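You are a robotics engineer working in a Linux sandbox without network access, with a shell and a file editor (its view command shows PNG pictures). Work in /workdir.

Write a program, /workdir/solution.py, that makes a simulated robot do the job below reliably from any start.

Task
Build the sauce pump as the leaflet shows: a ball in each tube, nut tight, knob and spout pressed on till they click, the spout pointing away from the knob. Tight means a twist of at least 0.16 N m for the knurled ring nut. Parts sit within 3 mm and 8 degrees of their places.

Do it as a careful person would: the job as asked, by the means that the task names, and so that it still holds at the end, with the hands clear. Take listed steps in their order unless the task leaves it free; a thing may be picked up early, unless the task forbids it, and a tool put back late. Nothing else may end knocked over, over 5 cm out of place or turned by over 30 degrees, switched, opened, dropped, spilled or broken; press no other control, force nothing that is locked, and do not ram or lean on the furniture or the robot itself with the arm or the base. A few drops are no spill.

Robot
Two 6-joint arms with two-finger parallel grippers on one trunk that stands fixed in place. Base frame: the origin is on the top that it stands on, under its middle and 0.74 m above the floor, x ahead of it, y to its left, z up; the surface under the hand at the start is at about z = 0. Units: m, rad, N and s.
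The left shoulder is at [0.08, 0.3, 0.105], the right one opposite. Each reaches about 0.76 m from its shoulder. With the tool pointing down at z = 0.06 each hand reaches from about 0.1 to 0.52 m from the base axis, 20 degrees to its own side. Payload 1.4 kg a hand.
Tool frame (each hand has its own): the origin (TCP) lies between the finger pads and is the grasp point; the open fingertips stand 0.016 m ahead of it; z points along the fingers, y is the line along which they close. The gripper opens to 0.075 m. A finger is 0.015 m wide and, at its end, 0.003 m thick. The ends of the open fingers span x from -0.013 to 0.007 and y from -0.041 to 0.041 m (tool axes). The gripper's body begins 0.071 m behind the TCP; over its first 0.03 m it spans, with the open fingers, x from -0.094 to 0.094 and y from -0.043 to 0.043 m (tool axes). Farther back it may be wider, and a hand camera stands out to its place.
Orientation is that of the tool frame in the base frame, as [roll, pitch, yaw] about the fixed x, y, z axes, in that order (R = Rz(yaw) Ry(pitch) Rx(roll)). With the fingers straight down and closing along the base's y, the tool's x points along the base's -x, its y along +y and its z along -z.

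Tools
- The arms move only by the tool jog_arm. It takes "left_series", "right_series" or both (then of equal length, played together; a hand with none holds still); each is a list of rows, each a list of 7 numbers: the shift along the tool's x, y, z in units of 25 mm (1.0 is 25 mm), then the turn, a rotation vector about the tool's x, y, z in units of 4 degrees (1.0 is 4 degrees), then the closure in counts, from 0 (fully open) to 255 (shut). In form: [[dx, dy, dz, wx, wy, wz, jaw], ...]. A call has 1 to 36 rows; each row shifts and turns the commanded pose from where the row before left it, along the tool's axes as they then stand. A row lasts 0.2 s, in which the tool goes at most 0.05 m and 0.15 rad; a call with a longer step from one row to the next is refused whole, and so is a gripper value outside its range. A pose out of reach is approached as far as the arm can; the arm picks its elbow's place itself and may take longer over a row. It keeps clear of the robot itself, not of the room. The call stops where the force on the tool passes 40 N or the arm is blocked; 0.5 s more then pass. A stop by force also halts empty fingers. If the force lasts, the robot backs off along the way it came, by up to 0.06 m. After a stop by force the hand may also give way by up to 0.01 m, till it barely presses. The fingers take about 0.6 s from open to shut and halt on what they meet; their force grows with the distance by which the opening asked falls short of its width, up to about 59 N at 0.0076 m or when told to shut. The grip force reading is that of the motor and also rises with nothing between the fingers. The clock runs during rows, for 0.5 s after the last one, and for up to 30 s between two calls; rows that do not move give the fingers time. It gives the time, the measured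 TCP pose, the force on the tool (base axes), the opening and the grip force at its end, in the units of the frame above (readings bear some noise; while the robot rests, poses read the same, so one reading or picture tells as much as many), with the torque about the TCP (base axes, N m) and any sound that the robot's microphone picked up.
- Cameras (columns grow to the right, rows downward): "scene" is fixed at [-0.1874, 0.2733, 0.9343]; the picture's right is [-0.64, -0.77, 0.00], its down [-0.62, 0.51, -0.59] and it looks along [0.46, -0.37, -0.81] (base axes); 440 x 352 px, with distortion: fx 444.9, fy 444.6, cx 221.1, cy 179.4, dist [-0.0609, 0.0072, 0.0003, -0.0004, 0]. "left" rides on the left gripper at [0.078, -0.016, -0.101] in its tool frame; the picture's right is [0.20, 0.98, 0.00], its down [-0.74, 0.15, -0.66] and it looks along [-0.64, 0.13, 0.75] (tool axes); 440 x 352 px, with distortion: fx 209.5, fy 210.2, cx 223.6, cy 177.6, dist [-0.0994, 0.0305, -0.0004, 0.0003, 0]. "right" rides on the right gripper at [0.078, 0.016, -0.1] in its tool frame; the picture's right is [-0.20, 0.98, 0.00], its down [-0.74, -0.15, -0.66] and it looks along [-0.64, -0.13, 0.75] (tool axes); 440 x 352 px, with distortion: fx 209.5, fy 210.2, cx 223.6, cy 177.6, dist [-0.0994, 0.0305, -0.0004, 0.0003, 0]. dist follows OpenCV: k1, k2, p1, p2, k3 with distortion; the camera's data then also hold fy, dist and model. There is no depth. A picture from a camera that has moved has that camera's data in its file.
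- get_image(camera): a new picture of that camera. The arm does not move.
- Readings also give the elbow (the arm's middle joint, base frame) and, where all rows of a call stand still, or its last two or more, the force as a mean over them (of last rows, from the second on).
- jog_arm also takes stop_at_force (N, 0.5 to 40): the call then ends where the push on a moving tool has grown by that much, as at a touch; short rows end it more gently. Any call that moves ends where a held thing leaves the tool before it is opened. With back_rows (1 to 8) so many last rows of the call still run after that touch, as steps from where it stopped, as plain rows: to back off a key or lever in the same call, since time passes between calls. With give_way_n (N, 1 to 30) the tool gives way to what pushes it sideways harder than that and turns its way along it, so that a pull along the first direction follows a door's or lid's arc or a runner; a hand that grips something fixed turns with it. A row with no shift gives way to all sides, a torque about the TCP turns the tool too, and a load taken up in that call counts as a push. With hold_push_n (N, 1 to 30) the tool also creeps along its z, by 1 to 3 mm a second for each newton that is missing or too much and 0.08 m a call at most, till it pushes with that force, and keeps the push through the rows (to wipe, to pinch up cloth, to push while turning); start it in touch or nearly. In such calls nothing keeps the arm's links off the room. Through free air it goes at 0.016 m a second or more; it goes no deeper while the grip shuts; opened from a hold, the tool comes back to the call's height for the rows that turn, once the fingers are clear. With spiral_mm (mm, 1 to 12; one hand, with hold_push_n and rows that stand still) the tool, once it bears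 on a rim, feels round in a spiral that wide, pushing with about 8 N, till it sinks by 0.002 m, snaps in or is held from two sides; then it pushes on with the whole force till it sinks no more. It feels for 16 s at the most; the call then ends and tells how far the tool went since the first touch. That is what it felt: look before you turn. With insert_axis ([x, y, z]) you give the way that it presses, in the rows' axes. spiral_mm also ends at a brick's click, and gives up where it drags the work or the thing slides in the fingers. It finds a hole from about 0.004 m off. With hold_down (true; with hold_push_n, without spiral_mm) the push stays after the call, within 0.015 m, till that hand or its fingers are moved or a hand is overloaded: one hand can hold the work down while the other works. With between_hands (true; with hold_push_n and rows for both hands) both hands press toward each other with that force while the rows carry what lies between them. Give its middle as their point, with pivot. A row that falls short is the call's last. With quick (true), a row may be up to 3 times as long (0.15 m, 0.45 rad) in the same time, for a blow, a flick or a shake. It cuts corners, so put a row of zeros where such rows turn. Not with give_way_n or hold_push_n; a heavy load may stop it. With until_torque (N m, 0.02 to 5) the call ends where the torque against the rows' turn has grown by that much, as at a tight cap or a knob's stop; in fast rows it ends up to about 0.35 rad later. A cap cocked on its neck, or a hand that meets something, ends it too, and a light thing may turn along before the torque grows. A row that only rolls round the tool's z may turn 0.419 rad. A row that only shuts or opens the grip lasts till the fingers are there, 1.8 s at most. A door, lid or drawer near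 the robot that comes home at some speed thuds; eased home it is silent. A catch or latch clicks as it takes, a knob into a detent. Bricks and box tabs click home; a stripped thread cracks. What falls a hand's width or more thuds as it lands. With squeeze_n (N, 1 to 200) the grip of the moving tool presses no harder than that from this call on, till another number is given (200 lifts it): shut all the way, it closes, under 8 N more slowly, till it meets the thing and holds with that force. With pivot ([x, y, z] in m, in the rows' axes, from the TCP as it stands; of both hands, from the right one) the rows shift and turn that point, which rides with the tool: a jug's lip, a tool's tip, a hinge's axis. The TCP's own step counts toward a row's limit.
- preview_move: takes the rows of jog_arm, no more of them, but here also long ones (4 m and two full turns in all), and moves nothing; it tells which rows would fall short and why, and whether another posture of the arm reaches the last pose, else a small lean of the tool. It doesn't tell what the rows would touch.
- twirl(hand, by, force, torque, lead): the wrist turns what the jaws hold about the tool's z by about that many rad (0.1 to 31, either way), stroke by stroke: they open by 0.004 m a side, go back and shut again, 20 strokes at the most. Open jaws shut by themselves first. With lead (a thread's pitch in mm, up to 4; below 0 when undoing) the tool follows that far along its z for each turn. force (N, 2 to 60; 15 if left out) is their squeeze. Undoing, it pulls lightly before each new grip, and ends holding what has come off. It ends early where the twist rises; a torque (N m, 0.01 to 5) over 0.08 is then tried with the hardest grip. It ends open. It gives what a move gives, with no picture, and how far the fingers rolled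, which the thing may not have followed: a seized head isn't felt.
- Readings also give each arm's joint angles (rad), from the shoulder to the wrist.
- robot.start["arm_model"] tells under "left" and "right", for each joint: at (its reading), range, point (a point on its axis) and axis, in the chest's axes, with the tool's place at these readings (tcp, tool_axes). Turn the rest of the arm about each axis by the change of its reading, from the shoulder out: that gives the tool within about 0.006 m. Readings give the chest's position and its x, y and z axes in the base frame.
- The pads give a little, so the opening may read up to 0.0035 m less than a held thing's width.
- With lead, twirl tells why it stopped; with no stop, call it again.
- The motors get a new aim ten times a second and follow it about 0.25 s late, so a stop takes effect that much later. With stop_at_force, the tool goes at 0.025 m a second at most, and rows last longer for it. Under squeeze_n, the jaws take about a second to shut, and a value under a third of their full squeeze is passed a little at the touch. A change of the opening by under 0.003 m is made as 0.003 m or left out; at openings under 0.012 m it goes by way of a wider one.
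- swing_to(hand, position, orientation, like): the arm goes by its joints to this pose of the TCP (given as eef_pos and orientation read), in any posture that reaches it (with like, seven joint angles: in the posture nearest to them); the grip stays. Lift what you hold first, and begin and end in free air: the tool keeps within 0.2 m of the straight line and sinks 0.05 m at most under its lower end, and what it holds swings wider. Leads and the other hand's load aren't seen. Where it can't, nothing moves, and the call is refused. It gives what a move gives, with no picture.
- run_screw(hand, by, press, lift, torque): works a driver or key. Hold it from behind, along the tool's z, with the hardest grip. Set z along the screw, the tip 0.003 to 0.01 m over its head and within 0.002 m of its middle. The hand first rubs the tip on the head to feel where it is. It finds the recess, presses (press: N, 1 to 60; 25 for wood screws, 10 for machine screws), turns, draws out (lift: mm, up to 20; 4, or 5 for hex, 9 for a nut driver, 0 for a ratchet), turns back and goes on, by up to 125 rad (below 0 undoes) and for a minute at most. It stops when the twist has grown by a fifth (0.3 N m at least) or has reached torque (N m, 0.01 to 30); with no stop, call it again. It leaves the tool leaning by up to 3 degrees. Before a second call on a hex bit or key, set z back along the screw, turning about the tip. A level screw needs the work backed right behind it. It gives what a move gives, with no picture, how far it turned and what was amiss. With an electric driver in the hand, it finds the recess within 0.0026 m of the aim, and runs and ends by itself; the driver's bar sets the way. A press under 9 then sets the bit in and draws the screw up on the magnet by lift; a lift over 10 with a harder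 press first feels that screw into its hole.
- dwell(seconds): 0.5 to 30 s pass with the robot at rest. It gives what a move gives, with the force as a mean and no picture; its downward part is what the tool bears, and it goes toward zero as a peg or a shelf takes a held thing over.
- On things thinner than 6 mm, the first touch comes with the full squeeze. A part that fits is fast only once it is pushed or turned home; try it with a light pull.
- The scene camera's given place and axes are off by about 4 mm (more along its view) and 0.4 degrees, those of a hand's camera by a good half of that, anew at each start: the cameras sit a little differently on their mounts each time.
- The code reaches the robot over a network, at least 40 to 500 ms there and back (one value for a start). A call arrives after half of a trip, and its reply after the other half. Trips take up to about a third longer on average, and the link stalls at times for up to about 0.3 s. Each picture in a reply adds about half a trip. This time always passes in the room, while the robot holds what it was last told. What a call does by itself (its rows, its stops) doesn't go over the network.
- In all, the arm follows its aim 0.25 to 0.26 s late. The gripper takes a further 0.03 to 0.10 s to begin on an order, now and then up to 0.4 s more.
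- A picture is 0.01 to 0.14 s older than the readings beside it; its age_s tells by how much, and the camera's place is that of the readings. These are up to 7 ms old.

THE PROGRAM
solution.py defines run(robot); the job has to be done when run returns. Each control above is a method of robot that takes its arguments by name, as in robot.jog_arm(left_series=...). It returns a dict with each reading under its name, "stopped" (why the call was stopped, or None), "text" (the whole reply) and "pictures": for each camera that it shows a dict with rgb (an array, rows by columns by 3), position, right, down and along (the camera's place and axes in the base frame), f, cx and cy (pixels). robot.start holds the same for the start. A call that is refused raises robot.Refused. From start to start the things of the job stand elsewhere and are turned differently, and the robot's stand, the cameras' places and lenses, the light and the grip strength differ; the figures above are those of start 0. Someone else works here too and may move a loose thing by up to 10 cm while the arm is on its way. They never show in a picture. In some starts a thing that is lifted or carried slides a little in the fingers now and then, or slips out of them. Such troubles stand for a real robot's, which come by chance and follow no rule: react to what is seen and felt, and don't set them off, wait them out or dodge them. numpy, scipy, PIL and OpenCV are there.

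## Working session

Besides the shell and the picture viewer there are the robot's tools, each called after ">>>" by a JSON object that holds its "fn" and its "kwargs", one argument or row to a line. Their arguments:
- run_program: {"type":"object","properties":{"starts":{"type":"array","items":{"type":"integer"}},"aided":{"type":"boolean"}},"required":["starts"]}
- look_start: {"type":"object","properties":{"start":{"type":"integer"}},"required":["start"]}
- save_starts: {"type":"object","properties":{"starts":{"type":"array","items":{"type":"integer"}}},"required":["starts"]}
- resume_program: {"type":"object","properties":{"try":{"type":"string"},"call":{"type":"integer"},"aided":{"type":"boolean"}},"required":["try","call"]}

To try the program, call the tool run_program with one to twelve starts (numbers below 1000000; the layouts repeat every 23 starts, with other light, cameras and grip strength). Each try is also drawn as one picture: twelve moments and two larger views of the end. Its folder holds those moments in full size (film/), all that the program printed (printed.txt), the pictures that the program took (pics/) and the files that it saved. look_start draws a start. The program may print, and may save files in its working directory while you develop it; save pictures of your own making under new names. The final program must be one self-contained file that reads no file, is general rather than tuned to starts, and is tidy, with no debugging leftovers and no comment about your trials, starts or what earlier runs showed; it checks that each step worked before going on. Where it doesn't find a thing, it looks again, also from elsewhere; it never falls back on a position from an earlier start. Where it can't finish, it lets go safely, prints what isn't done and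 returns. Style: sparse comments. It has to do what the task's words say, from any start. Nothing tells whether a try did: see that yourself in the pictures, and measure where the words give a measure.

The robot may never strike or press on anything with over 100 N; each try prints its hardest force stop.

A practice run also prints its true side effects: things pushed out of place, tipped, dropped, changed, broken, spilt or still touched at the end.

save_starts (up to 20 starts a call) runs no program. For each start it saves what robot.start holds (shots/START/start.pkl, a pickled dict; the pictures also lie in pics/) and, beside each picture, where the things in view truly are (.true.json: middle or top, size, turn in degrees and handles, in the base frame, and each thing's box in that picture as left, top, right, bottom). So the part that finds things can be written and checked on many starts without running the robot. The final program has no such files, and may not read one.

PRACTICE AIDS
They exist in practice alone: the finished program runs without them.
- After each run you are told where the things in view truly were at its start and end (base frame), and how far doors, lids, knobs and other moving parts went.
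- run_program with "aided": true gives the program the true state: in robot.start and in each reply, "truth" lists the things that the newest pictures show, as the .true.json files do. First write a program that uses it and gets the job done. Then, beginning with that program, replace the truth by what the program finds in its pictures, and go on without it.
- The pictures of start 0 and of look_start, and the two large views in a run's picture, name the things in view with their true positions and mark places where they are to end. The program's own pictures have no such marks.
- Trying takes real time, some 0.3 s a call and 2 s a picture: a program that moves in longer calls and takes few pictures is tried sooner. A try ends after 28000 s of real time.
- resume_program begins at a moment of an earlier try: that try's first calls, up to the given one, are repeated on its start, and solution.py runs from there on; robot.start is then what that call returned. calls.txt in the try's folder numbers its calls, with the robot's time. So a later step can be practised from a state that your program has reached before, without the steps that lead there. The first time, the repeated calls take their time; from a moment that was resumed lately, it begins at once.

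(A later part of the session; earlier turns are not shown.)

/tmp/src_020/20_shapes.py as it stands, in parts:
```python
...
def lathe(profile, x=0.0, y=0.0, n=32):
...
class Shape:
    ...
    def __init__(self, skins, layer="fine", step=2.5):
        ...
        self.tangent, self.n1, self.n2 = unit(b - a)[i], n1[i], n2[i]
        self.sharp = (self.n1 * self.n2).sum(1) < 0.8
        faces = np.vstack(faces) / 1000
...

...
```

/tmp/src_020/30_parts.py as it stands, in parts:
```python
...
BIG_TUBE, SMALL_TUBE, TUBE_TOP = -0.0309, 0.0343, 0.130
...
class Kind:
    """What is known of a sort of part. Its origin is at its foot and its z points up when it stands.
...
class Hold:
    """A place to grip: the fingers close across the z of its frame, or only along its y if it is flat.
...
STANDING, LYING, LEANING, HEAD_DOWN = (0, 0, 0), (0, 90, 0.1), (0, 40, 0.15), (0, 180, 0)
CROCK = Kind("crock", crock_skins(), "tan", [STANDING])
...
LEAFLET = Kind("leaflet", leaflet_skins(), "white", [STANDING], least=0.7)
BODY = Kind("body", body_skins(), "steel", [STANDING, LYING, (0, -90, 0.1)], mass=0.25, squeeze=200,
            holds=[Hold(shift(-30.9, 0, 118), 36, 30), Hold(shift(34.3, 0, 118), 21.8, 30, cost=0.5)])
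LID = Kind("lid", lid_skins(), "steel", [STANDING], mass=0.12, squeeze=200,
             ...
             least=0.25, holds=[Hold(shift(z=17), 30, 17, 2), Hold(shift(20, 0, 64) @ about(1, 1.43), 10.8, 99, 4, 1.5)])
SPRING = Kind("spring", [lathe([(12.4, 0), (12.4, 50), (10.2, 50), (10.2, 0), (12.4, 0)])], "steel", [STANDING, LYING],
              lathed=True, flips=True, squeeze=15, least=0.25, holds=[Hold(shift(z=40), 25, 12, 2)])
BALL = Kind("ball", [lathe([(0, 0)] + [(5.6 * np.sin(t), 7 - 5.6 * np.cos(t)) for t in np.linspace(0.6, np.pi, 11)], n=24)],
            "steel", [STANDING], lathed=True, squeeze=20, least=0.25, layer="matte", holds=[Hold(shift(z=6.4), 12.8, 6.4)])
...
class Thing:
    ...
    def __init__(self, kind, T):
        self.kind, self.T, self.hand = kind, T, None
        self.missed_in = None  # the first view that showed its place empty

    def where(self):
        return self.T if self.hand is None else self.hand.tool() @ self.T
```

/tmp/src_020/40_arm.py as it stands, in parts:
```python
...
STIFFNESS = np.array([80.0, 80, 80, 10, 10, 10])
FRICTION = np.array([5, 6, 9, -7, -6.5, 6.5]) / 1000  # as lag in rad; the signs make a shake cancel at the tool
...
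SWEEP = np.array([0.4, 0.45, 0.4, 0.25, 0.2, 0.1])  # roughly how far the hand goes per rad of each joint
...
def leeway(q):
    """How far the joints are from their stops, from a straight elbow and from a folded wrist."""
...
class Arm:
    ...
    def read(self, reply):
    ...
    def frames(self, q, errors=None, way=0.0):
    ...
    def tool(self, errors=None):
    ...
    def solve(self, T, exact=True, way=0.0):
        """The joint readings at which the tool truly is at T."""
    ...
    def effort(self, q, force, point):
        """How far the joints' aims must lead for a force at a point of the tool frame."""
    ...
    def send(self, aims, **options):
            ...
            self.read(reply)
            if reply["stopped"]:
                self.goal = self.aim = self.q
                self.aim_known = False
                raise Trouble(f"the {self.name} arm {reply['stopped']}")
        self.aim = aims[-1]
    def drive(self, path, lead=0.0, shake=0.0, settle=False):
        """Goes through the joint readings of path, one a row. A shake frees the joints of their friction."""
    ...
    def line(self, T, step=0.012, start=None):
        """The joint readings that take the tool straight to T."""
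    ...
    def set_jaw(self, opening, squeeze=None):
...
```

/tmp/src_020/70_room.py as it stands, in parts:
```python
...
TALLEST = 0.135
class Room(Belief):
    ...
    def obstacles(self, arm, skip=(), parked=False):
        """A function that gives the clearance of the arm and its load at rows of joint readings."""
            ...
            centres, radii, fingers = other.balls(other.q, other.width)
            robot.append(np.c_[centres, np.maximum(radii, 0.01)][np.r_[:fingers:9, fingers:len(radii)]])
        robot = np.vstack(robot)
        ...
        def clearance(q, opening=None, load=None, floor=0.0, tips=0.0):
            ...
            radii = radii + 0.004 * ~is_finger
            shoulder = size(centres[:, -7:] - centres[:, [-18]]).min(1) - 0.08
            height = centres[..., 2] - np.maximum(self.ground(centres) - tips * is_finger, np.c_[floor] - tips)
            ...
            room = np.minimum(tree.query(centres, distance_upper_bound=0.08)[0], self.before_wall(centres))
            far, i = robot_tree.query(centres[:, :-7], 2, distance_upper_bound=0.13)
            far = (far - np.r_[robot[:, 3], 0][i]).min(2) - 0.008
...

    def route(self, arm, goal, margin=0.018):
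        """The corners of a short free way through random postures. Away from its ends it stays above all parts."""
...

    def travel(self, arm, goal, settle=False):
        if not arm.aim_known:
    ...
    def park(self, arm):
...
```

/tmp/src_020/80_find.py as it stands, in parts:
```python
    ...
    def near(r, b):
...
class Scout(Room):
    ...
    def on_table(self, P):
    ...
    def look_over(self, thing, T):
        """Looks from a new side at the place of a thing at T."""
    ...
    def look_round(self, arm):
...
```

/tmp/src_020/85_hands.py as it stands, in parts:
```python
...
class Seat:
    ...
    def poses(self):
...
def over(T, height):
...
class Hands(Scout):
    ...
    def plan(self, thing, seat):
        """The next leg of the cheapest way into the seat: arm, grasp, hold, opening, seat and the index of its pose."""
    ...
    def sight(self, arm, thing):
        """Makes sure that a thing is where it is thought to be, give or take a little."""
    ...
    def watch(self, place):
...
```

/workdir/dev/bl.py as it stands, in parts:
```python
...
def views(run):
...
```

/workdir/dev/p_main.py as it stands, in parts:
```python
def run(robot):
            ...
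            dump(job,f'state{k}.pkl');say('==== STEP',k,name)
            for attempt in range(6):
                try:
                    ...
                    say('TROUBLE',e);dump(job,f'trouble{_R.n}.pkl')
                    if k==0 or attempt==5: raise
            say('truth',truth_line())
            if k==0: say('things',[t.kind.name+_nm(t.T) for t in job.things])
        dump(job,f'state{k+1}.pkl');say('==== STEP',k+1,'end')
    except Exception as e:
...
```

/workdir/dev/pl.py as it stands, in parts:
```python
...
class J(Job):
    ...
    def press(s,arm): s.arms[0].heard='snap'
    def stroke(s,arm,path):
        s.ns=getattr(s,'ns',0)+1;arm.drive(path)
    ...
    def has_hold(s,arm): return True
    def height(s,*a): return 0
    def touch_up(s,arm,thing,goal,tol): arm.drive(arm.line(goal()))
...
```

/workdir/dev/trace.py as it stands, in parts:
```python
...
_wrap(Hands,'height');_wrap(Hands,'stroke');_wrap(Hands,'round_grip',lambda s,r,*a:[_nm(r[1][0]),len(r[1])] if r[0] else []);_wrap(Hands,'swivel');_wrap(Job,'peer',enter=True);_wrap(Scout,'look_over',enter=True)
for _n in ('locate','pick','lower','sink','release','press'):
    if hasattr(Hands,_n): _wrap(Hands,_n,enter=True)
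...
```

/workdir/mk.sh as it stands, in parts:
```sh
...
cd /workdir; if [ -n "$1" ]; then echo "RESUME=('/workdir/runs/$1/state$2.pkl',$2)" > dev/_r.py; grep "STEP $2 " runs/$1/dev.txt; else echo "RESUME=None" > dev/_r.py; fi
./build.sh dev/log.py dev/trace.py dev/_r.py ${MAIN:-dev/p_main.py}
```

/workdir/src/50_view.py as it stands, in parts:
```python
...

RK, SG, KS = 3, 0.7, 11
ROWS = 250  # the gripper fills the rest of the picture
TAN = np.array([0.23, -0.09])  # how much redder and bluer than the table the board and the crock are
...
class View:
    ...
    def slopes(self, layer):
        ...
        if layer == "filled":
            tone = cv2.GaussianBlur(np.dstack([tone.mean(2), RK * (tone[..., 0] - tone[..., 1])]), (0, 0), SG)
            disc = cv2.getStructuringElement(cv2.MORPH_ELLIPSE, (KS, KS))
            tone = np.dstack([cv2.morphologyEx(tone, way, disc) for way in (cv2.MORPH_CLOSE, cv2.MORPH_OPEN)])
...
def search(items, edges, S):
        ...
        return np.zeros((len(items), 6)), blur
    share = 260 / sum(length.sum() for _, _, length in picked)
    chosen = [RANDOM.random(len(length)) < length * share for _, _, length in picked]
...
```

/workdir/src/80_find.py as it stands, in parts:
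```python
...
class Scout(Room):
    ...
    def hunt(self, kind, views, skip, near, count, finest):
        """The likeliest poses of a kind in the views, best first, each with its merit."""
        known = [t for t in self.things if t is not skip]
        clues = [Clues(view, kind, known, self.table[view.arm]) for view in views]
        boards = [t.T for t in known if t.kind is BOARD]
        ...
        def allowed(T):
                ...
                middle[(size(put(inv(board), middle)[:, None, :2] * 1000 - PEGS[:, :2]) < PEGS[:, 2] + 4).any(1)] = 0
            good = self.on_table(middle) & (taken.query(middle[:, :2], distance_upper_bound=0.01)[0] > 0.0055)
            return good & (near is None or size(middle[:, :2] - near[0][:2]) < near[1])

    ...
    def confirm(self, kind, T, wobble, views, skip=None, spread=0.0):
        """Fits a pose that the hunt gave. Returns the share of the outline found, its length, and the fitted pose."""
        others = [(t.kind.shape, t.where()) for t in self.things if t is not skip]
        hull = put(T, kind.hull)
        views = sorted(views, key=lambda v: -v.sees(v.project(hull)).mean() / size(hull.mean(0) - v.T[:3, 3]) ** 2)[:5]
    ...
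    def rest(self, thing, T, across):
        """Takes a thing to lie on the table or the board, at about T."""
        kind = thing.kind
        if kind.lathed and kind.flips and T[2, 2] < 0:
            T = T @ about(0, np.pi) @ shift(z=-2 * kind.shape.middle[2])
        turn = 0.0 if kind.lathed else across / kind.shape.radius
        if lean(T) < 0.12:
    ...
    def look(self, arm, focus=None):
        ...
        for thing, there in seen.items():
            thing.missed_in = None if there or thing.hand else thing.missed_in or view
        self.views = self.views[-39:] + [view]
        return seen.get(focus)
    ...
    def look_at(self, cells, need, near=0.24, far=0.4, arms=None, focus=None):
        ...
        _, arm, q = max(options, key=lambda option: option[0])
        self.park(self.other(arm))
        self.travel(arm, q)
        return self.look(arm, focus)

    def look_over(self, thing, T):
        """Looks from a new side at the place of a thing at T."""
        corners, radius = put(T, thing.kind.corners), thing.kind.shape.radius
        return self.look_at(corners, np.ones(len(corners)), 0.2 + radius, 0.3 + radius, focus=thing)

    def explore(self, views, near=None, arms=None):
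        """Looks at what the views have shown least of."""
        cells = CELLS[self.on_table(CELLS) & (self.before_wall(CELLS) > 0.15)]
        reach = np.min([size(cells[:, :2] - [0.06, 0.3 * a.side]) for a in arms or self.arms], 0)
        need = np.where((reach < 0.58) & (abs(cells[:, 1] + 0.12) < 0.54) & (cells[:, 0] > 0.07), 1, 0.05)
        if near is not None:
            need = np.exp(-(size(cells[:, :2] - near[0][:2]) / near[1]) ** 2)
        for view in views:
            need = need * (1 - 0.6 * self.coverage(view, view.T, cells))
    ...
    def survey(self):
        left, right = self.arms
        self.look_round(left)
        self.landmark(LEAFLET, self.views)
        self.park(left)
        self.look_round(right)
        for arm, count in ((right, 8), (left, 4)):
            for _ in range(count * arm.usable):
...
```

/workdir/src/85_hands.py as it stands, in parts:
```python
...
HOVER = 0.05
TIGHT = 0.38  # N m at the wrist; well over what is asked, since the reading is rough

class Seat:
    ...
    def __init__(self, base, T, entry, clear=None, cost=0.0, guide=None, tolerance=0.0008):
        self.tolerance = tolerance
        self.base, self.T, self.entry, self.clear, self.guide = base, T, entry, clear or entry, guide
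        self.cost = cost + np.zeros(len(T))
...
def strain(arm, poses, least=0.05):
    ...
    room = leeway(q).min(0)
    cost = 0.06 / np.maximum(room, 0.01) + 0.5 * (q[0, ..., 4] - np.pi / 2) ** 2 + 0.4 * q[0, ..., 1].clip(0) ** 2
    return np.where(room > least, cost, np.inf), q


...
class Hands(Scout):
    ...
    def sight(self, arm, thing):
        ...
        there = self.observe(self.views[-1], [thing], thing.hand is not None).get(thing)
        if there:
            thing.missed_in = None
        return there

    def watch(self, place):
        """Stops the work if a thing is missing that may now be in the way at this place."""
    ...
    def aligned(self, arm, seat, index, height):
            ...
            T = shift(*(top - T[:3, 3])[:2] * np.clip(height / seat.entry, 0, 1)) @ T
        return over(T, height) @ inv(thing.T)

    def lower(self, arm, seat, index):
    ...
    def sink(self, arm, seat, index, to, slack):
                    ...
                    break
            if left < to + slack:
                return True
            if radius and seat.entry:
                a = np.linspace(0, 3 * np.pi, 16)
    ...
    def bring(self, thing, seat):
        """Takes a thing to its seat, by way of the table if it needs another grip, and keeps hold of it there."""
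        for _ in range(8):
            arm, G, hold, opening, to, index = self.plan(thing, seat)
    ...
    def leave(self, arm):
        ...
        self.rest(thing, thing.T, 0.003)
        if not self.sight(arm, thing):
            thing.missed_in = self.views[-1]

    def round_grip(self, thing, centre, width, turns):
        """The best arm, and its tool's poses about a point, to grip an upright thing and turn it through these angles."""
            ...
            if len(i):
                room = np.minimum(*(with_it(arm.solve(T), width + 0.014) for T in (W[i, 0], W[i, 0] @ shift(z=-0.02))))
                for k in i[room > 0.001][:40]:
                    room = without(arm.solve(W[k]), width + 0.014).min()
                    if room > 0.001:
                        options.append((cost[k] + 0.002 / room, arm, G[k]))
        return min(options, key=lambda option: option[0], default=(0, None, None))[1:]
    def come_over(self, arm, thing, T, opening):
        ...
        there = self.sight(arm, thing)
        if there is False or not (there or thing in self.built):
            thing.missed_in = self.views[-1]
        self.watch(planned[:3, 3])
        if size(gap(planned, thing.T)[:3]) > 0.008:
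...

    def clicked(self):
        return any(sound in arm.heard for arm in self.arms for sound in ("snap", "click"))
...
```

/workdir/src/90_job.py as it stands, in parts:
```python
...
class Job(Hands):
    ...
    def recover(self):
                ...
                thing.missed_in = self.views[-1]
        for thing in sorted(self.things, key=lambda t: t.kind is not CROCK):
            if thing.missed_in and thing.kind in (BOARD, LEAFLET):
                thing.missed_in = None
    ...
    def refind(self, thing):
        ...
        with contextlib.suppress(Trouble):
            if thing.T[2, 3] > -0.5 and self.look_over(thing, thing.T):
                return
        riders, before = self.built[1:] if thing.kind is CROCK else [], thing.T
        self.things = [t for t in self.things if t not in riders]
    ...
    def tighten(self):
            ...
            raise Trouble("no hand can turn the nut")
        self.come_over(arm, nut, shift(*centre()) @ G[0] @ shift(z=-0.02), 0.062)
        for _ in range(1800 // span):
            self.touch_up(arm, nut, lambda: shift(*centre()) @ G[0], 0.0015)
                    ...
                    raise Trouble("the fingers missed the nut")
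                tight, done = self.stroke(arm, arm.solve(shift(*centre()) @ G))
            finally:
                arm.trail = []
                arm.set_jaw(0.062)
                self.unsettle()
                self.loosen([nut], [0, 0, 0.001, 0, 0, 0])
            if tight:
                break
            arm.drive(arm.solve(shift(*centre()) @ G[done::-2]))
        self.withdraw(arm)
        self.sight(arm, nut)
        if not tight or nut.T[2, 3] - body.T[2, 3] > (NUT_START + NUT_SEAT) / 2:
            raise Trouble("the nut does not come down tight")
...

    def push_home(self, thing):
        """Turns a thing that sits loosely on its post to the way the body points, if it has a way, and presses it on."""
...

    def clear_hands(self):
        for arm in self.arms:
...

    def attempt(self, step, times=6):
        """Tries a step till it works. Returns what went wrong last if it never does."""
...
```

```bash
cd /workdir && dev/py - <<'E'
from ed import *
V='src/50_view.py'
sub(V,'RK, SG, KS = 3, 0.7, 11\n','')
sub(V,'RK * (tone[..., 0] - tone[..., 1])]), (0, 0), SG)','4 * (tone[..., 0] - tone[..., 1])]), (0, 0), 0.8)')
sub(V,'(KS, KS)','(11, 11)')
sub(V,'share = 260 / sum(length.sum() for _, _, length in picked)','share = 260 / (sum(length.sum() for _, _, length in picked) + 1e-9)')
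sub('src/20_shapes.py','self.sharp = (self.n1 * self.n2).sum(1) < 0.8','self.sharp = ((self.n1 * self.n2).sum(1) < 0.8) & (layer != "filled")')
P='src/30_parts.py'
cut(P,'SPRING = Kind(','BALL = Kind','''SPRING = Kind("spring", [lathe([(0, 0), (12.5, 0), (12.5, 50), (0, 50)])], "steel", [STANDING, LYING], lathed=True,
              flips=True, squeeze=25, least=0.25, layer="filled", holds=[Hold(shift(z=40), 26, 12, 2)])
''')
sub(P,'''            holds=[Hold(shift(-30.9, 0, 118), 36, 30), Hold(shift(34.3, 0, 118), 21.8, 30, cost=0.5)])''',
'''            holds=[Hold(shift(x, 0, z), width, 30, cost=(x > 0) / 2 + (z < 118))
                   for x, width in ((-30.9, 36), (34.3, 21.8)) for z in (118, 70)])''')
sub(P,'''mass=0.25, squeeze=200''','''mass=0.2, squeeze=200''')
sub(P,'''        self.missed_in = None  # the first view that showed its place empty
''','''        self.missed_in = None  # the first view that showed its place empty
        self.blind_spots = []  # where a camera has wrongly missed it
''')
sub(P,'''        return self.T if self.hand is None else self.hand.tool() @ self.T
''','''        return self.T if self.hand is None else self.hand.tool() @ self.T

    def miss(self, view):
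        if not any(size(view.T[:3, 3] - eye) < 0.06 for eye in self.blind_spots):
            self.missed_in = self.missed_in or view
''')
A='src/40_arm.py'
sub(A,'''            if reply["stopped"]:
                self.goal = self.aim = self.q
                self.aim_known = False
                raise Trouble(f"the {self.name} arm {reply['stopped']}")''','''            if reply["stopped"] or "out of reach" in reply["text"]:
                self.goal = self.aim = self.q
                self.aim_known = False
                raise Trouble(f"the {self.name} arm {reply['stopped'] or 'fell short'}")''')
R='src/70_room.py'
sub(R,'robot.append(np.c_[centres, np.maximum(radii, 0.01)]','robot.append(np.c_[centres, np.maximum(radii, 0.01) + 0.025]')
sub(R,'shoulder = size(centres[:, -7:] - centres[:, [-18]]).min(1) - 0.08','shoulder = size(centres[:, -7:, None] - centres[:, None, [0, fingers // 2, -18]]).min((1, 2)) - 0.08')
sub(R,'robot_tree.query(centres[:, :-7], 2, distance_upper_bound=0.13)','robot_tree.query(centres[:, :-7], 2, distance_upper_bound=0.15)')
cut(R,'    def route(self','    def travel(','''    def route(self, arm, goal):
        """The corners of a short free way through random postures. Away from its ends it stays above all parts."""
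        clearance, load = self.obstacles(arm), arm.load()
        nodes = ends = np.array([arm.goal, goal])
        at_ends, tools = clearance(ends, load=load) - 0.002, arm.frames(ends)[3]
        lowest = put(tools, np.zeros((1, 3)) if load is None else load)[..., 2].min(1)

        def margins(q):
            """The clearance at each of the joint readings, unless their nearness to an end excuses it."""
            away = size((arm.frames(q)[3][:, None, :3, 3] - tools[:, :3, 3])[..., :2])
            room = clearance(q, load=load, floor=np.clip((lowest - 0.1 + 1.2 * away).min(1), 0, TALLEST - 0.01))
            room[room >= (at_ends + 0.15 * size((q[:, None] - ends) * SWEEP)).min(1)] = np.inf
            return np.where(leeway(q) > min(0.02, leeway(ends).min() - 0.01), room, -1)

        def least(a, b):
            q = np.linspace(a, b, int(size((b - a) * SWEEP) / 0.012) + 4)
            rough = margins(q[np.r_[2:len(q):7, -3]]).min()
            return rough if rough < 0.008 else margins(q).min()

        tested = {}
        for stray, margin in ((0, 0.018), (0.12, 0.018), (0.25, 0.015), (0.45, 0.012), (0.3, 0.009), (0.8, 0.009)):
            mix = np.clip(RANDOM.uniform(-0.4, 1.4, (90, 1)), 0, 1)
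            q = ends[0] + mix * (ends[1] - ends[0]) + stray * RANDOM.normal([0, -0.9, 0, 0, 0, 0], 0.7, (90, 6))
            if not stray:
                leaned = ends[:, None] - np.outer([0.12, 0.25, 0.45], [0, 1, 0, -0.2, 0, 0])
                q = np.hstack([leaned, arm.solve(shift(z=np.array([0.03, 0.07, 0.12])) @ tools[:, None])]).reshape(-1, 6)
                q = q[np.isfinite(q).all(1)]
            nodes = np.vstack([nodes, q[margins(q) > margin][:18]])
            cost = size((nodes[:, None] - nodes) * SWEEP) + 0.03
            for (a, b), room in tested.items():
                cost[a, b] = cost[b, a] = cost[a, b] * (room > margin)
            for _ in range(130):
                before, way = dijkstra(cost, indices=0, return_predecessors=True)[1], [1]
                if before[1] < 0:
                    break
                while way[0]:
                    way.insert(0, before[way[0]])
                for a, b in sorted(zip(way, way[1:]), key=min):
                    if (a, b) not in tested:
                        tested[a, b] = least(nodes[a], nodes[b])
                    if tested[a, b] <= margin:
                        cost[a, b] = cost[b, a] = 0
                        break
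                else:
                    return nodes[way]
        raise Trouble(f"the {arm.name} arm finds no free way")

''')
F='src/80_find.py'
sub(F,'''        known = [t for t in self.things if t is not skip]
''','''        known = [t for t in self.things if t is not skip and not t.missed_in]
''')
sub(F,'''            good = self.on_table(middle) & (taken.query(middle[:, :2], distance_upper_bound=0.01)[0] > 0.0055)
''','''            good = self.on_table(middle) & (taken.query(middle[:, :2], distance_upper_bound=0.01)[0] > 0.0055 * kind.lathed)
''')
sub(F,'''        others = [(t.kind.shape, t.where()) for t in self.things if t is not skip]
        hull''','''        others = [(t.kind.shape, t.where()) for t in self.things if t is not skip and not t.missed_in]
        hull''')
sub(F,'''            thing.missed_in = None if there or thing.hand else thing.missed_in or view
''','''            if there:
                thing.missed_in = None
            elif thing.hand is None:
                thing.miss(view)
''')
sub(F,'''        kind = thing.kind
        if kind.lathed and kind.flips''','''        kind = thing.kind
        if size(T[:3, 3] - thing.T[:3, 3]) > 0.01:
            thing.blind_spots = []
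        if kind.lathed and kind.flips''')
sub(F,'''        left, right = self.arms
        self.look_round(left)''','''        left, right = self.arms
        for arm in self.arms:
            self.park(arm)
        self.things, self.views = [], []
        self.unlearn()
        self.look_round(left)''')
H='src/85_hands.py'
sub(H,'''TIGHT = 0.38''','''HOPS = np.array([(0, 0), (0, 0), (2.2, 0), (-2.2, 0), (0, 2), (0, -2), (4.2, 0), (-4.2, 0)]) / 1000
TIGHT = 0.36''')
sub(H,'''        self.tolerance = tolerance
''','''        self.tolerance, self.aside = tolerance, np.zeros(2)
''')
sub(H,'''    cost = 0.06 / np.maximum(room, 0.01) + 0.5 * (q[0, ..., 4] - np.pi / 2) ** 2 + 0.4 * q[0, ..., 1].clip(0) ** 2
''','''    cost = 0.06 / np.maximum(room, 0.01) + 0.5 * (q[0, ..., 4] - np.pi / 2) ** 2 + 0.4 * q[0, ..., 1].clip(0) ** 2
    cost = cost + 3 * np.maximum(poses[0][..., 2, :3] @ arm.mount[:3, 2] + 0.4, 0)  # a level view tells little
''')
sub(H,'''        return over(T, height) @ inv(thing.T)
''','''        return shift(*seat.aside, height) @ T @ inv(thing.T)
''')
cut(H,'''        self.park(self.other(arm))
        self.travel(arm, arm.solve(self.aligned''','    def height(','''        self.park(self.other(arm))
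        self.travel(arm, arm.solve(self.aligned(arm, seat, index, seat.clear + 0.012)))
        self.check_hold(arm)
        self.watch(seat.poses()[index][:3, 3])
        if seat.clear > seat.entry + 0.01:
            self.touch_up(arm, arm.held, lambda: self.aligned(arm, seat, index, seat.clear + 0.006), 0.002)
        depth = about(2, yaw(arm.tool()))[:2, :2]
        for hop in HOPS:
            seat.aside = depth @ hop
            self.touch_up(arm, arm.held, lambda: self.aligned(arm, seat, index, seat.entry + 0.005), seat.tolerance)
            if self.sink(arm, seat, index, max(seat.entry - 0.007, 0), 0.003) and self.sink(arm, seat, index, 0, 0.006):
                return
            arm.drive(arm.line(self.aligned(arm, seat, index, seat.entry + 0.008), 0.005), shake=1.0)
            self.unsettle()
        raise Trouble(f"the {arm.held.kind.name} does not go in")

''')
sub(H,'''            if left < to + slack:
                return True
            if radius and seat.entry:''','''            if left < to + slack or (not seat.entry and left < 0.006):
                return True
            if radius and seat.entry:''')
sub(H,'''        if not self.sight(arm, thing):
            thing.missed_in = self.views[-1]

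''','''        if not self.sight(arm, thing):
            thing.miss(self.views[-1])

''')
sub(H,'''        if there is False or not (there or thing in self.built):
            thing.missed_in = self.views[-1]
''','''        if there is False or not (there or thing in self.built):
            thing.miss(self.views[-1])
''')
sub(H,'''                room = np.minimum(*(with_it(arm.solve(T), width + 0.014) for T in (W[i, 0], W[i, 0] @ shift(z=-0.02))))
                for k in i[room > 0.001][:40]:
                    room = without(arm.solve(W[k]), width + 0.014).min()
                    if room > 0.001:
                        options.append((cost[k] + 0.002 / room, arm, G[k]))''','''                near = np.minimum(*(with_it(arm.solve(T), width + 0.02) for T in (W[i, 0], W[i, 0] @ shift(z=-0.02))))
                for k, room in list(zip(i[near > 0.002], near[near > 0.002]))[:60]:
                    room = min(room, without(arm.solve(W[k]), width + 0.02).min())
                    if room > 0.002:
                        options.append((cost[k] + 0.008 / room, arm, G[k]))''')
cut(H,'    def stroke(','    def clicked','''    def stroke(self, arm, path, twist):
        """Turns along the path, pressing lightly, till the twist is high. Tells whether it was, and how far it got."""
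        lead, done, width = arm.effort(path, -5 * UP, np.zeros(3)), 0, arm.width
        while done < len(path) - 1 and twist <= TIGHT and arm.width > width - 0.002:
            part = slice(done + 1, done + (2 if twist > 0.18 else 4))
            arm.drive(path[part], lead[part])
            done += len(path[part])
            twist = STIFFNESS[5] * (-arm.side * (arm.aim - lead[done] - arm.q)[5] - FRICTION[5])
        arm.drive(arm.q)
        return twist > TIGHT, done

''')
J='src/90_job.py'
sub(J,'''        for thing in sorted(self.things, key=lambda t: t.kind is not CROCK):
''','''        for thing in sorted(self.things, key=lambda t: (t.kind is not CROCK) + RANDOM.random()):
''')
sub(J,'''            if thing.T[2, 3] > -0.5 and self.look_over(thing, thing.T):
                return
''','''            if thing.T[2, 3] > -0.5 and self.look_over(thing, thing.T):
                return thing.blind_spots.append(since.T[:3, 3])
''')
sub(J,'''        self.come_over(arm, nut, shift(*centre()) @ G[0] @ shift(z=-0.02), 0.062)
        for _ in range(1800 // span):''','''        self.come_over(arm, nut, shift(*centre()) @ G[0] @ shift(z=-0.02), 0.068)
        firm = 0
        for _ in range(1800 // span):''')
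sub(J,'''tight, done = self.stroke(arm, arm.solve(shift(*centre()) @ G))''','''tight, done = self.stroke(arm, arm.solve(shift(*centre()) @ G), 0.2 * firm)''')
sub(J,'''                arm.set_jaw(0.062)''','''                arm.set_jaw(0.068)''')
sub(J,'''            if tight:
                break
''','''            firm = firm + 1 if tight else 0
            if firm == 2:
                break
''')
sub(J,'''        if not tight or nut.T''','''        if firm < 2 or nut.T''')
cut(J,'    def push_home(','    def clear_hands','''    def inspect(self, thing):
        """Sees from above which way a thing points that may have swung round on its post."""
        for turn in (0.2, 0.3, 0.6, 1.5):
            self.loosen([thing], [0, 0, 0.001, 0, 0, turn])
            if self.look_over(thing, thing.T) or self.observe(self.views[-1], [thing], sure=True).get(thing):
                thing.missed_in = None
                if self.P[(self.slots[thing][5],) * 2] < 0.03 ** 2:
                    return
        raise Trouble(f"the {thing.kind.name} is not to be seen in its place")

    def push_home(self, thing):
        """Turns a thing that sits loosely on its post to the way the body points, if it has a way, and presses it on."""
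        hold = thing.kind.holds[0]

        def lack():
            return 0.0 if thing.kind.lathed else float(yaw(inv(thing.where()) @ self.one(BODY).T))

        def centre():
            return put(thing.T, hold.frame[:3, 3])

        for _ in range(8):
            if not thing.kind.lathed:
                self.inspect(thing)
            if self.clicked() and abs(lack()) < 0.075:
                return
            for turn in lack() * np.array([1, 0.6, 0.3]):
                arm, G = self.round_grip(thing, centre(), hold.width, np.linspace(0, turn, int(abs(turn) / 0.15) + 2))
                if arm:
                    break
            else:
                raise Trouble(f"no hand can grip the {thing.kind.name} in its place")
            nearly = abs(lack()) < 0.3
            self.come_over(arm, thing, shift(*centre()) @ G[0] @ shift(z=-0.02), hold.width + 0.02)
            self.touch_up(arm, thing, lambda: shift(*centre()) @ G[0], 0.0015)
            try:
                self.grip(arm, thing, inv(thing.T) @ shift(*centre()) @ G[0], hold)
                self.swivel(arm, lack() if nearly else turn)
                if nearly:
                    self.press(arm)
            finally:
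                self.release(arm, hold.width + 0.02)
                self.withdraw(arm)
                self.unsettle()
        raise Trouble(f"the {thing.kind.name} does not click on as it should")

''')
sub(J,'def attempt(self, step, times=6)','def attempt(self, step, times=10)')
s=open('/workdir/dev/p_main.py').read().replace('range(6)','range(8)').replace('attempt==5','attempt==7').replace("            say('truth',truth_line())","""            say('truth',truth_line())
            if k==1:
                for x in (BIG_TUBE,SMALL_TUBE): job.peer(put(job.one(BODY).T,np.array([x,0,TUBE_TOP])))""").replace('if k==0 or attempt','if attempt')
open('/workdir/dev/p_main.py','w').write(s)
sub('dev/pl.py','def stroke(s,arm,path):','def inspect(s,t): pass\n    def stroke(s,arm,path,tw):')
sub('dev/trace.py',"for _n in ('locate',","for _n in ('inspect',): _wrap(Job,_n,enter=True)\nfor _n in ('locate',")
E
./mk.sh; cat > /tmp/r1.py <<'E'
from rp import *
import time
for run in ('020_start1','020_start5'):
    j=undump(f'/workdir/runs/{run}/fail.pkl',None)
    arm=j.arms[1];th=arm.held
    turns = np.radians(np.arange(-130, 131, 10))
    seat = j.on_body(SMALL_TUBE, SPOUT_SEAT + 0.001, TUBE_TOP, about(2, turns), cost=0.3 * abs(turns))
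    a,G,hold,op,to,idx=j.plan(th,seat)
    goal=arm.solve(j.aligned(arm,to,idx,to.clear+.012))
    t=time.time();print(to is seat,idx,j.route(arm,goal),time.time()-t)
E
dev/py /tmp/r1.py
```

```text
True 1 [[-0.432  0.757  1.186  0.548  1.773  0.294]
 [-0.384  0.67   1.134  0.572  1.875  0.171]
 [ 1.559 -0.802  2.225  1.144  2.651 -0.957]
 [ 1.977 -0.403  2.554  1.262  2.743 -1.231]] 7.510850191116333
True 8 [[-0.922  0.548  1.494  0.683  0.808 -0.695]
 [-0.718  0.434  1.446  0.637  0.836 -0.794]
 [-0.022 -0.034  1.553  0.641  1.251 -0.627]
 [ 1.206 -0.139  1.867  0.914  2.138 -1.657]
 [ 1.054 -0.131  2.133  0.968  2.417 -1.648]] 10.249129056930542
```

```bash
cd /workdir && ls && wc -l src/* && cat mk.sh build.sh
```

```text
build.sh
dev
mk.sh
pics
runs
shots
solution.py
src
start0
v
   114 src/10_geometry.py
   101 src/20_shapes.py
   129 src/30_parts.py
   265 src/40_arm.py
   268 src/50_view.py
   181 src/60_belief.py
   153 src/70_room.py
   385 src/80_find.py
   379 src/85_hands.py
   275 src/90_job.py
  2250 total
#!/bin/bash
# mk.sh [run-folder step]: dev build, optionally resuming from a saved state
cd /workdir; if [ -n "$1" ]; then echo "RESUME=('/workdir/runs/$1/state$2.pkl',$2)" > dev/_r.py; grep "STEP $2 " runs/$1/dev.txt; else echo "RESUME=None" > dev/_r.py; fi
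./build.sh dev/log.py dev/trace.py dev/_r.py ${MAIN:-dev/p_main.py}
#!/bin/bash
# build.sh [dev files...]: concatenates src into solution.py (and dev/core.py for offline use)
cd /workdir; cat src/*.py > dev/core.py; cat dev/core.py "$@" > solution.py
```

```bash
cd /workdir && cat src/90_job.py
```

```text
# ---------------------------------------------------------------- the job

ANY_WAY = about(2, all_round(24))
# Where the parts' feet come to rest, above that of the body.
BALL_SEAT, SPRING_SEAT, PLUNGER_SEAT, LID_SEAT = 0.016, 0.032, 0.082, CROCK_TOP - CROCK_FLOOR
NUT_START, NUT_SEAT, COLLAR_SEAT, KNOB_SEAT, SPOUT_SEAT = 0.123, 0.114, 0.138, 0.186, 0.113
ROD_TOP = PLUNGER_SEAT + 0.115


class Job(Hands):
    def one(self, kind):
        return self.all_of(kind)[0]

    def loose(self, kind):
        """The one of a kind that is in a hand, or else any that is not built in yet."""
        return max((t for t in self.all_of(kind) if t not in self.built), key=lambda t: t.hand is not None)

    def recover(self):
        """Gets the hands out of whatever they are in, and finds what is missing."""
        for arm in self.arms:
            thing = arm.held
            lost = thing is not None and not self.has_hold(arm)
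            if lost:
                place = thing.where()[:3, 3]
                thing.hand = arm.held = None
                self.reset(thing, shift(*place[:2], -1), resting(0))
            if arm.usable:
                arm.retrace()
            if lost:
                arm.jaw = 0.0
                self.look(arm)
                thing.missed_in = self.views[-1]
        for thing in sorted(self.things, key=lambda t: (t.kind is not CROCK) + RANDOM.random()):
            if thing.missed_in and thing.kind in (BOARD, LEAFLET):
                thing.missed_in = None
            elif thing.missed_in:
                self.refind(thing)

    def refind(self, thing):
        if thing in self.built[1:]:
            thing.missed_in = None
            return self.unsettle()
        since = thing.missed_in
        with contextlib.suppress(Trouble):
            if thing.T[2, 3] > -0.5 and self.look_over(thing, thing.T):
                return thing.blind_spots.append(since.T[:3, 3])
        riders, before = self.built[1:] if thing.kind is CROCK else [], thing.T
        self.things = [t for t in self.things if t not in riders]
        try:
            self.locate(thing, since, (thing.T[:3, 3], 0.13))
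        finally:
            self.things += riders
        if thing.kind is CROCK:
            thing.T = thing.T @ about(2, np.pi * (before[:3, 0] @ thing.T[:3, 0] < 0))
            for rider in riders:
                rider.missed_in = None
                self.reset(rider, thing.T @ inv(before) @ rider.T, resting(0.003, 0.03 * (not rider.kind.lathed)))

    def fit_in(self, thing, seat, spare):
        arm, index = self.bring(thing, seat)
        self.release(arm, thing.hold.width + spare)
        self.withdraw(arm)
        self.unsettle()
        return arm, index

    def build_in(self, thing, seat, drop=0.001, spare=0.012):
        """Puts a thing into its seat, where it is to sink by drop once it is let go, and sees that it has."""
        arm, index = self.fit_in(thing, seat, spare)
        T, turn = over(seat.poses()[index], -drop), 0.05 * (not thing.kind.lathed)
        self.reset(thing, T, [0.0015, 0.0015, 0.001, 0.01, 0.01, turn])
        verdicts = [self.look(arm, thing)]
        while not verdicts[-1] and len(verdicts) < 3:
            verdicts.append(self.look_over(thing, T))
        if not verdicts[-1]:
            self.loosen([thing], [0.002, 0.002, 0.008, 0.1, 0.1, 3 * turn], put(T, thing.kind.shape.middle))
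            verdicts.append(self.observe(self.views[-1], [thing], sure=True).get(thing))
        off = gap(T, thing.T)
        if verdicts[-1]:
            thing.missed_in = None
        if thing.missed_in or abs(off[2]) > 0.004 or size(off[:2]) > 0.004 or lean(thing.T) > 0.1:
            raise Trouble(f"the {thing.kind.name} is not in its place")
        self.built.append(thing)

    def on_body(self, x, z, entry, turns=ANY_WAY, **options):
        """A seat at x and z of the body, whose fit begins at the height entry."""
        return Seat(self.one(BODY), shift(x, 0, z) @ turns, entry - z, **options)

    def body(self):
        crock = self.one(CROCK)
        self.built = [crock]
        T = shift(z=CROCK_FLOOR) @ about(2, np.array([0, np.pi]))
        outward = (crock.T @ T)[:, :2, 0] @ unit(crock.T[:2, 3] - [0.06, -0.3])
        self.build_in(self.one(BODY), Seat(crock, T, 0.025, LID_SEAT, 0.5 * (1 - outward), tolerance=0.0012), 0)

    def peer(self, mouth):
        """Looks straight down into a tube."""
        options = []
        for arm in (each for each in self.arms if each.usable):
            cameras = self.outlooks(arm, mouth[None], 0.15, 0.2, 20000)[1]
            cameras[:, :3, 3] = mouth + np.outer(RANDOM.uniform(0.12, 0.2, len(cameras)), UP)
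            uv = arm.first_view.lens(put(inv(cameras), mouth))
            cameras = cameras[(abs(uv - [220, 95]) < [160, 60]).all(1)]
            q = arm.solve(cameras @ inv(arm.eye()))
            q = q[leeway(q) > 0.05]
            q = q[np.argsort(size((q - arm.q) * SWEEP))]
            i = self.first_clear(arm, q, 0.015)
            if i is not None:
                options.append((size((q[i] - arm.q) * SWEEP) + arm.parked, arm, q[i]))
        if options:
            _, arm, q = min(options, key=lambda option: option[0])
            self.park(self.other(arm))
            self.travel(arm, q, settle=True)
            self.look(arm)

    def drop_in(self, kind, x, z):
        thing = self.loose(kind)
        self.fit_in(thing, self.on_body(x, z, TUBE_TOP, tolerance=0.0013), 0.008)
        self.things.remove(thing)
        self.peer(put(self.one(BODY).T, np.array([x, 0, TUBE_TOP])))

    def first_ball(self):
        self.drop_in(BALL, BIG_TUBE, TUBE_TOP)

    def second_ball(self):
        self.drop_in(BALL, SMALL_TUBE, TUBE_TOP)

    def spring(self):
        self.drop_in(SPRING, BIG_TUBE, TUBE_TOP - 0.025)

    def plunger(self):
        self.build_in(self.one(PLUNGER), self.on_body(BIG_TUBE, PLUNGER_SEAT + 0.006, TUBE_TOP), 0.006)

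    def lid(self):
        self.build_in(self.one(LID), self.on_body(0, LID_SEAT + 0.001, TUBE_TOP, np.eye(4)[None], clear=ROD_TOP - LID_SEAT))

    def nut(self):
        z = NUT_START + 0.004
        seat = self.on_body(BIG_TUBE, z, ROD_TOP - 0.014, clear=ROD_TOP - z, guide=self.one(PLUNGER))
        self.build_in(self.one(NUT), seat, 0.004)

    def tighten(self):
        nut, body = self.one(NUT), self.one(BODY)

        def centre():
            return np.r_[put(body.T, np.array([BIG_TUBE, 0, TUBE_TOP]))[:2], nut.T[2, 3] + 0.025]

        for span in (90, 45):
            arm, G = self.round_grip(nut, centre(), 0.048, -np.radians(np.arange(0, span + 1, 7.5)))
            if arm:
                break
        else:
            raise Trouble("no hand can turn the nut")
        self.come_over(arm, nut, shift(*centre()) @ G[0] @ shift(z=-0.02), 0.068)
        firm = 0
        for _ in range(1800 // span):
            self.touch_up(arm, nut, lambda: shift(*centre()) @ G[0], 0.0015)
            try:
                arm.set_jaw(0, 30)
                if abs(arm.width - 0.046) > 0.004:
                    raise Trouble("the fingers missed the nut")
                tight, done = self.stroke(arm, arm.solve(shift(*centre()) @ G), 0.2 * firm)
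            finally:
                arm.trail = []
                arm.set_jaw(0.068)
                self.unsettle()
                self.loosen([nut], [0, 0, 0.001, 0, 0, 0])
            firm = firm + 1 if tight else 0
            if firm == 2:
                break
            arm.drive(arm.solve(shift(*centre()) @ G[done::-2]))
        self.withdraw(arm)
        self.sight(arm, nut)
        if firm < 2 or nut.T[2, 3] - body.T[2, 3] > (NUT_START + NUT_SEAT) / 2:
            raise Trouble("the nut does not come down tight")

    def collar(self):
        z = COLLAR_SEAT + 0.013 * sum(t.kind is COLLAR for t in self.built)
        self.build_in(self.loose(COLLAR), self.on_body(BIG_TUBE, z + 0.003, ROD_TOP, guide=self.one(PLUNGER)), 0.003, 0.01)

    def hush(self):
        for arm in self.arms:
            arm.heard = ""

    def knob(self):
        self.hush()
        self.build_in(self.one(KNOB), self.on_body(BIG_TUBE, KNOB_SEAT + 0.001, ROD_TOP, guide=self.one(PLUNGER)))

    def spout(self):
        self.hush()
        turns = np.radians(np.arange(-130, 131, 10))
        seat = self.on_body(SMALL_TUBE, SPOUT_SEAT + 0.001, TUBE_TOP, about(2, turns), cost=0.3 * abs(turns))
        self.build_in(self.one(SPOUT), seat, spare=0.01)

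    def inspect(self, thing):
        """Sees from above which way a thing points that may have swung round on its post."""
        for turn in (0.2, 0.3, 0.6, 1.5):
            self.loosen([thing], [0, 0, 0.001, 0, 0, turn])
            if self.look_over(thing, thing.T) or self.observe(self.views[-1], [thing], sure=True).get(thing):
                thing.missed_in = None
                if self.P[(self.slots[thing][5],) * 2] < 0.03 ** 2:
                    return
        raise Trouble(f"the {thing.kind.name} is not to be seen in its place")

    def push_home(self, thing):
        """Turns a thing that sits loosely on its post to the way the body points, if it has a way, and presses it on."""
        hold = thing.kind.holds[0]

        def lack():
            return 0.0 if thing.kind.lathed else float(yaw(inv(thing.where()) @ self.one(BODY).T))

        def centre():
            return put(thing.T, hold.frame[:3, 3])

        for _ in range(8):
            if not thing.kind.lathed:
                self.inspect(thing)
            if self.clicked() and abs(lack()) < 0.075:
                return
            for turn in lack() * np.array([1, 0.6, 0.3]):
                arm, G = self.round_grip(thing, centre(), hold.width, np.linspace(0, turn, int(abs(turn) / 0.15) + 2))
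                if arm:
                    break
            else:
                raise Trouble(f"no hand can grip the {thing.kind.name} in its place")
            nearly = abs(lack()) < 0.3
            self.come_over(arm, thing, shift(*centre()) @ G[0] @ shift(z=-0.02), hold.width + 0.02)
            self.touch_up(arm, thing, lambda: shift(*centre()) @ G[0], 0.0015)
            try:
                self.grip(arm, thing, inv(thing.T) @ shift(*centre()) @ G[0], hold)
                self.swivel(arm, lack() if nearly else turn)
                if nearly:
                    self.press(arm)
            finally:
                self.release(arm, hold.width + 0.02)
                self.withdraw(arm)
                self.unsettle()
        raise Trouble(f"the {thing.kind.name} does not click on as it should")

    def clear_hands(self):
        for arm in self.arms:
            if arm.held is not None:
                self.put_down(arm)
            self.park(arm)

    def steps(self):
        return [("finding the parts", self.survey), ("body in the crock", self.body),
                ("ball in the big tube", self.first_ball), ("ball in the small tube", self.second_ball),
                ("spring", self.spring), ("plunger", self.plunger), ("lid", self.lid), ("nut on", self.nut),
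                ("nut tight", self.tighten), ("first collar", self.collar), ("second collar", self.collar),
                ("knob on", self.knob), ("knob clicked", lambda: self.push_home(self.one(KNOB))),
                ("spout on", self.spout), ("spout turned and clicked", lambda: self.push_home(self.one(SPOUT))),
                ("hands clear", self.clear_hands)]

    def attempt(self, step, times=10):
        """Tries a step till it works. Returns what went wrong last if it never does."""
        for _ in range(times):
            try:
                self.recover()
                return step()
            except (Trouble, self.robot.Refused, ArithmeticError, LookupError, ValueError) as error:
                trouble = error
        return trouble


def run(robot):
    job = Job(robot)
    steps = job.steps()
    for k, (_, step) in enumerate(steps):
        trouble = job.attempt(step)
        if trouble:
            print(f"Stopped: {trouble}. Not done: {', '.join(name for name, _ in steps[k:-1]) or 'hands clear'}.")
            job.things = [thing for thing in job.things if not thing.missed_in or thing in job.built]
            job.attempt(job.clear_hands, 3)
            return
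    print("The pump is built.")
```

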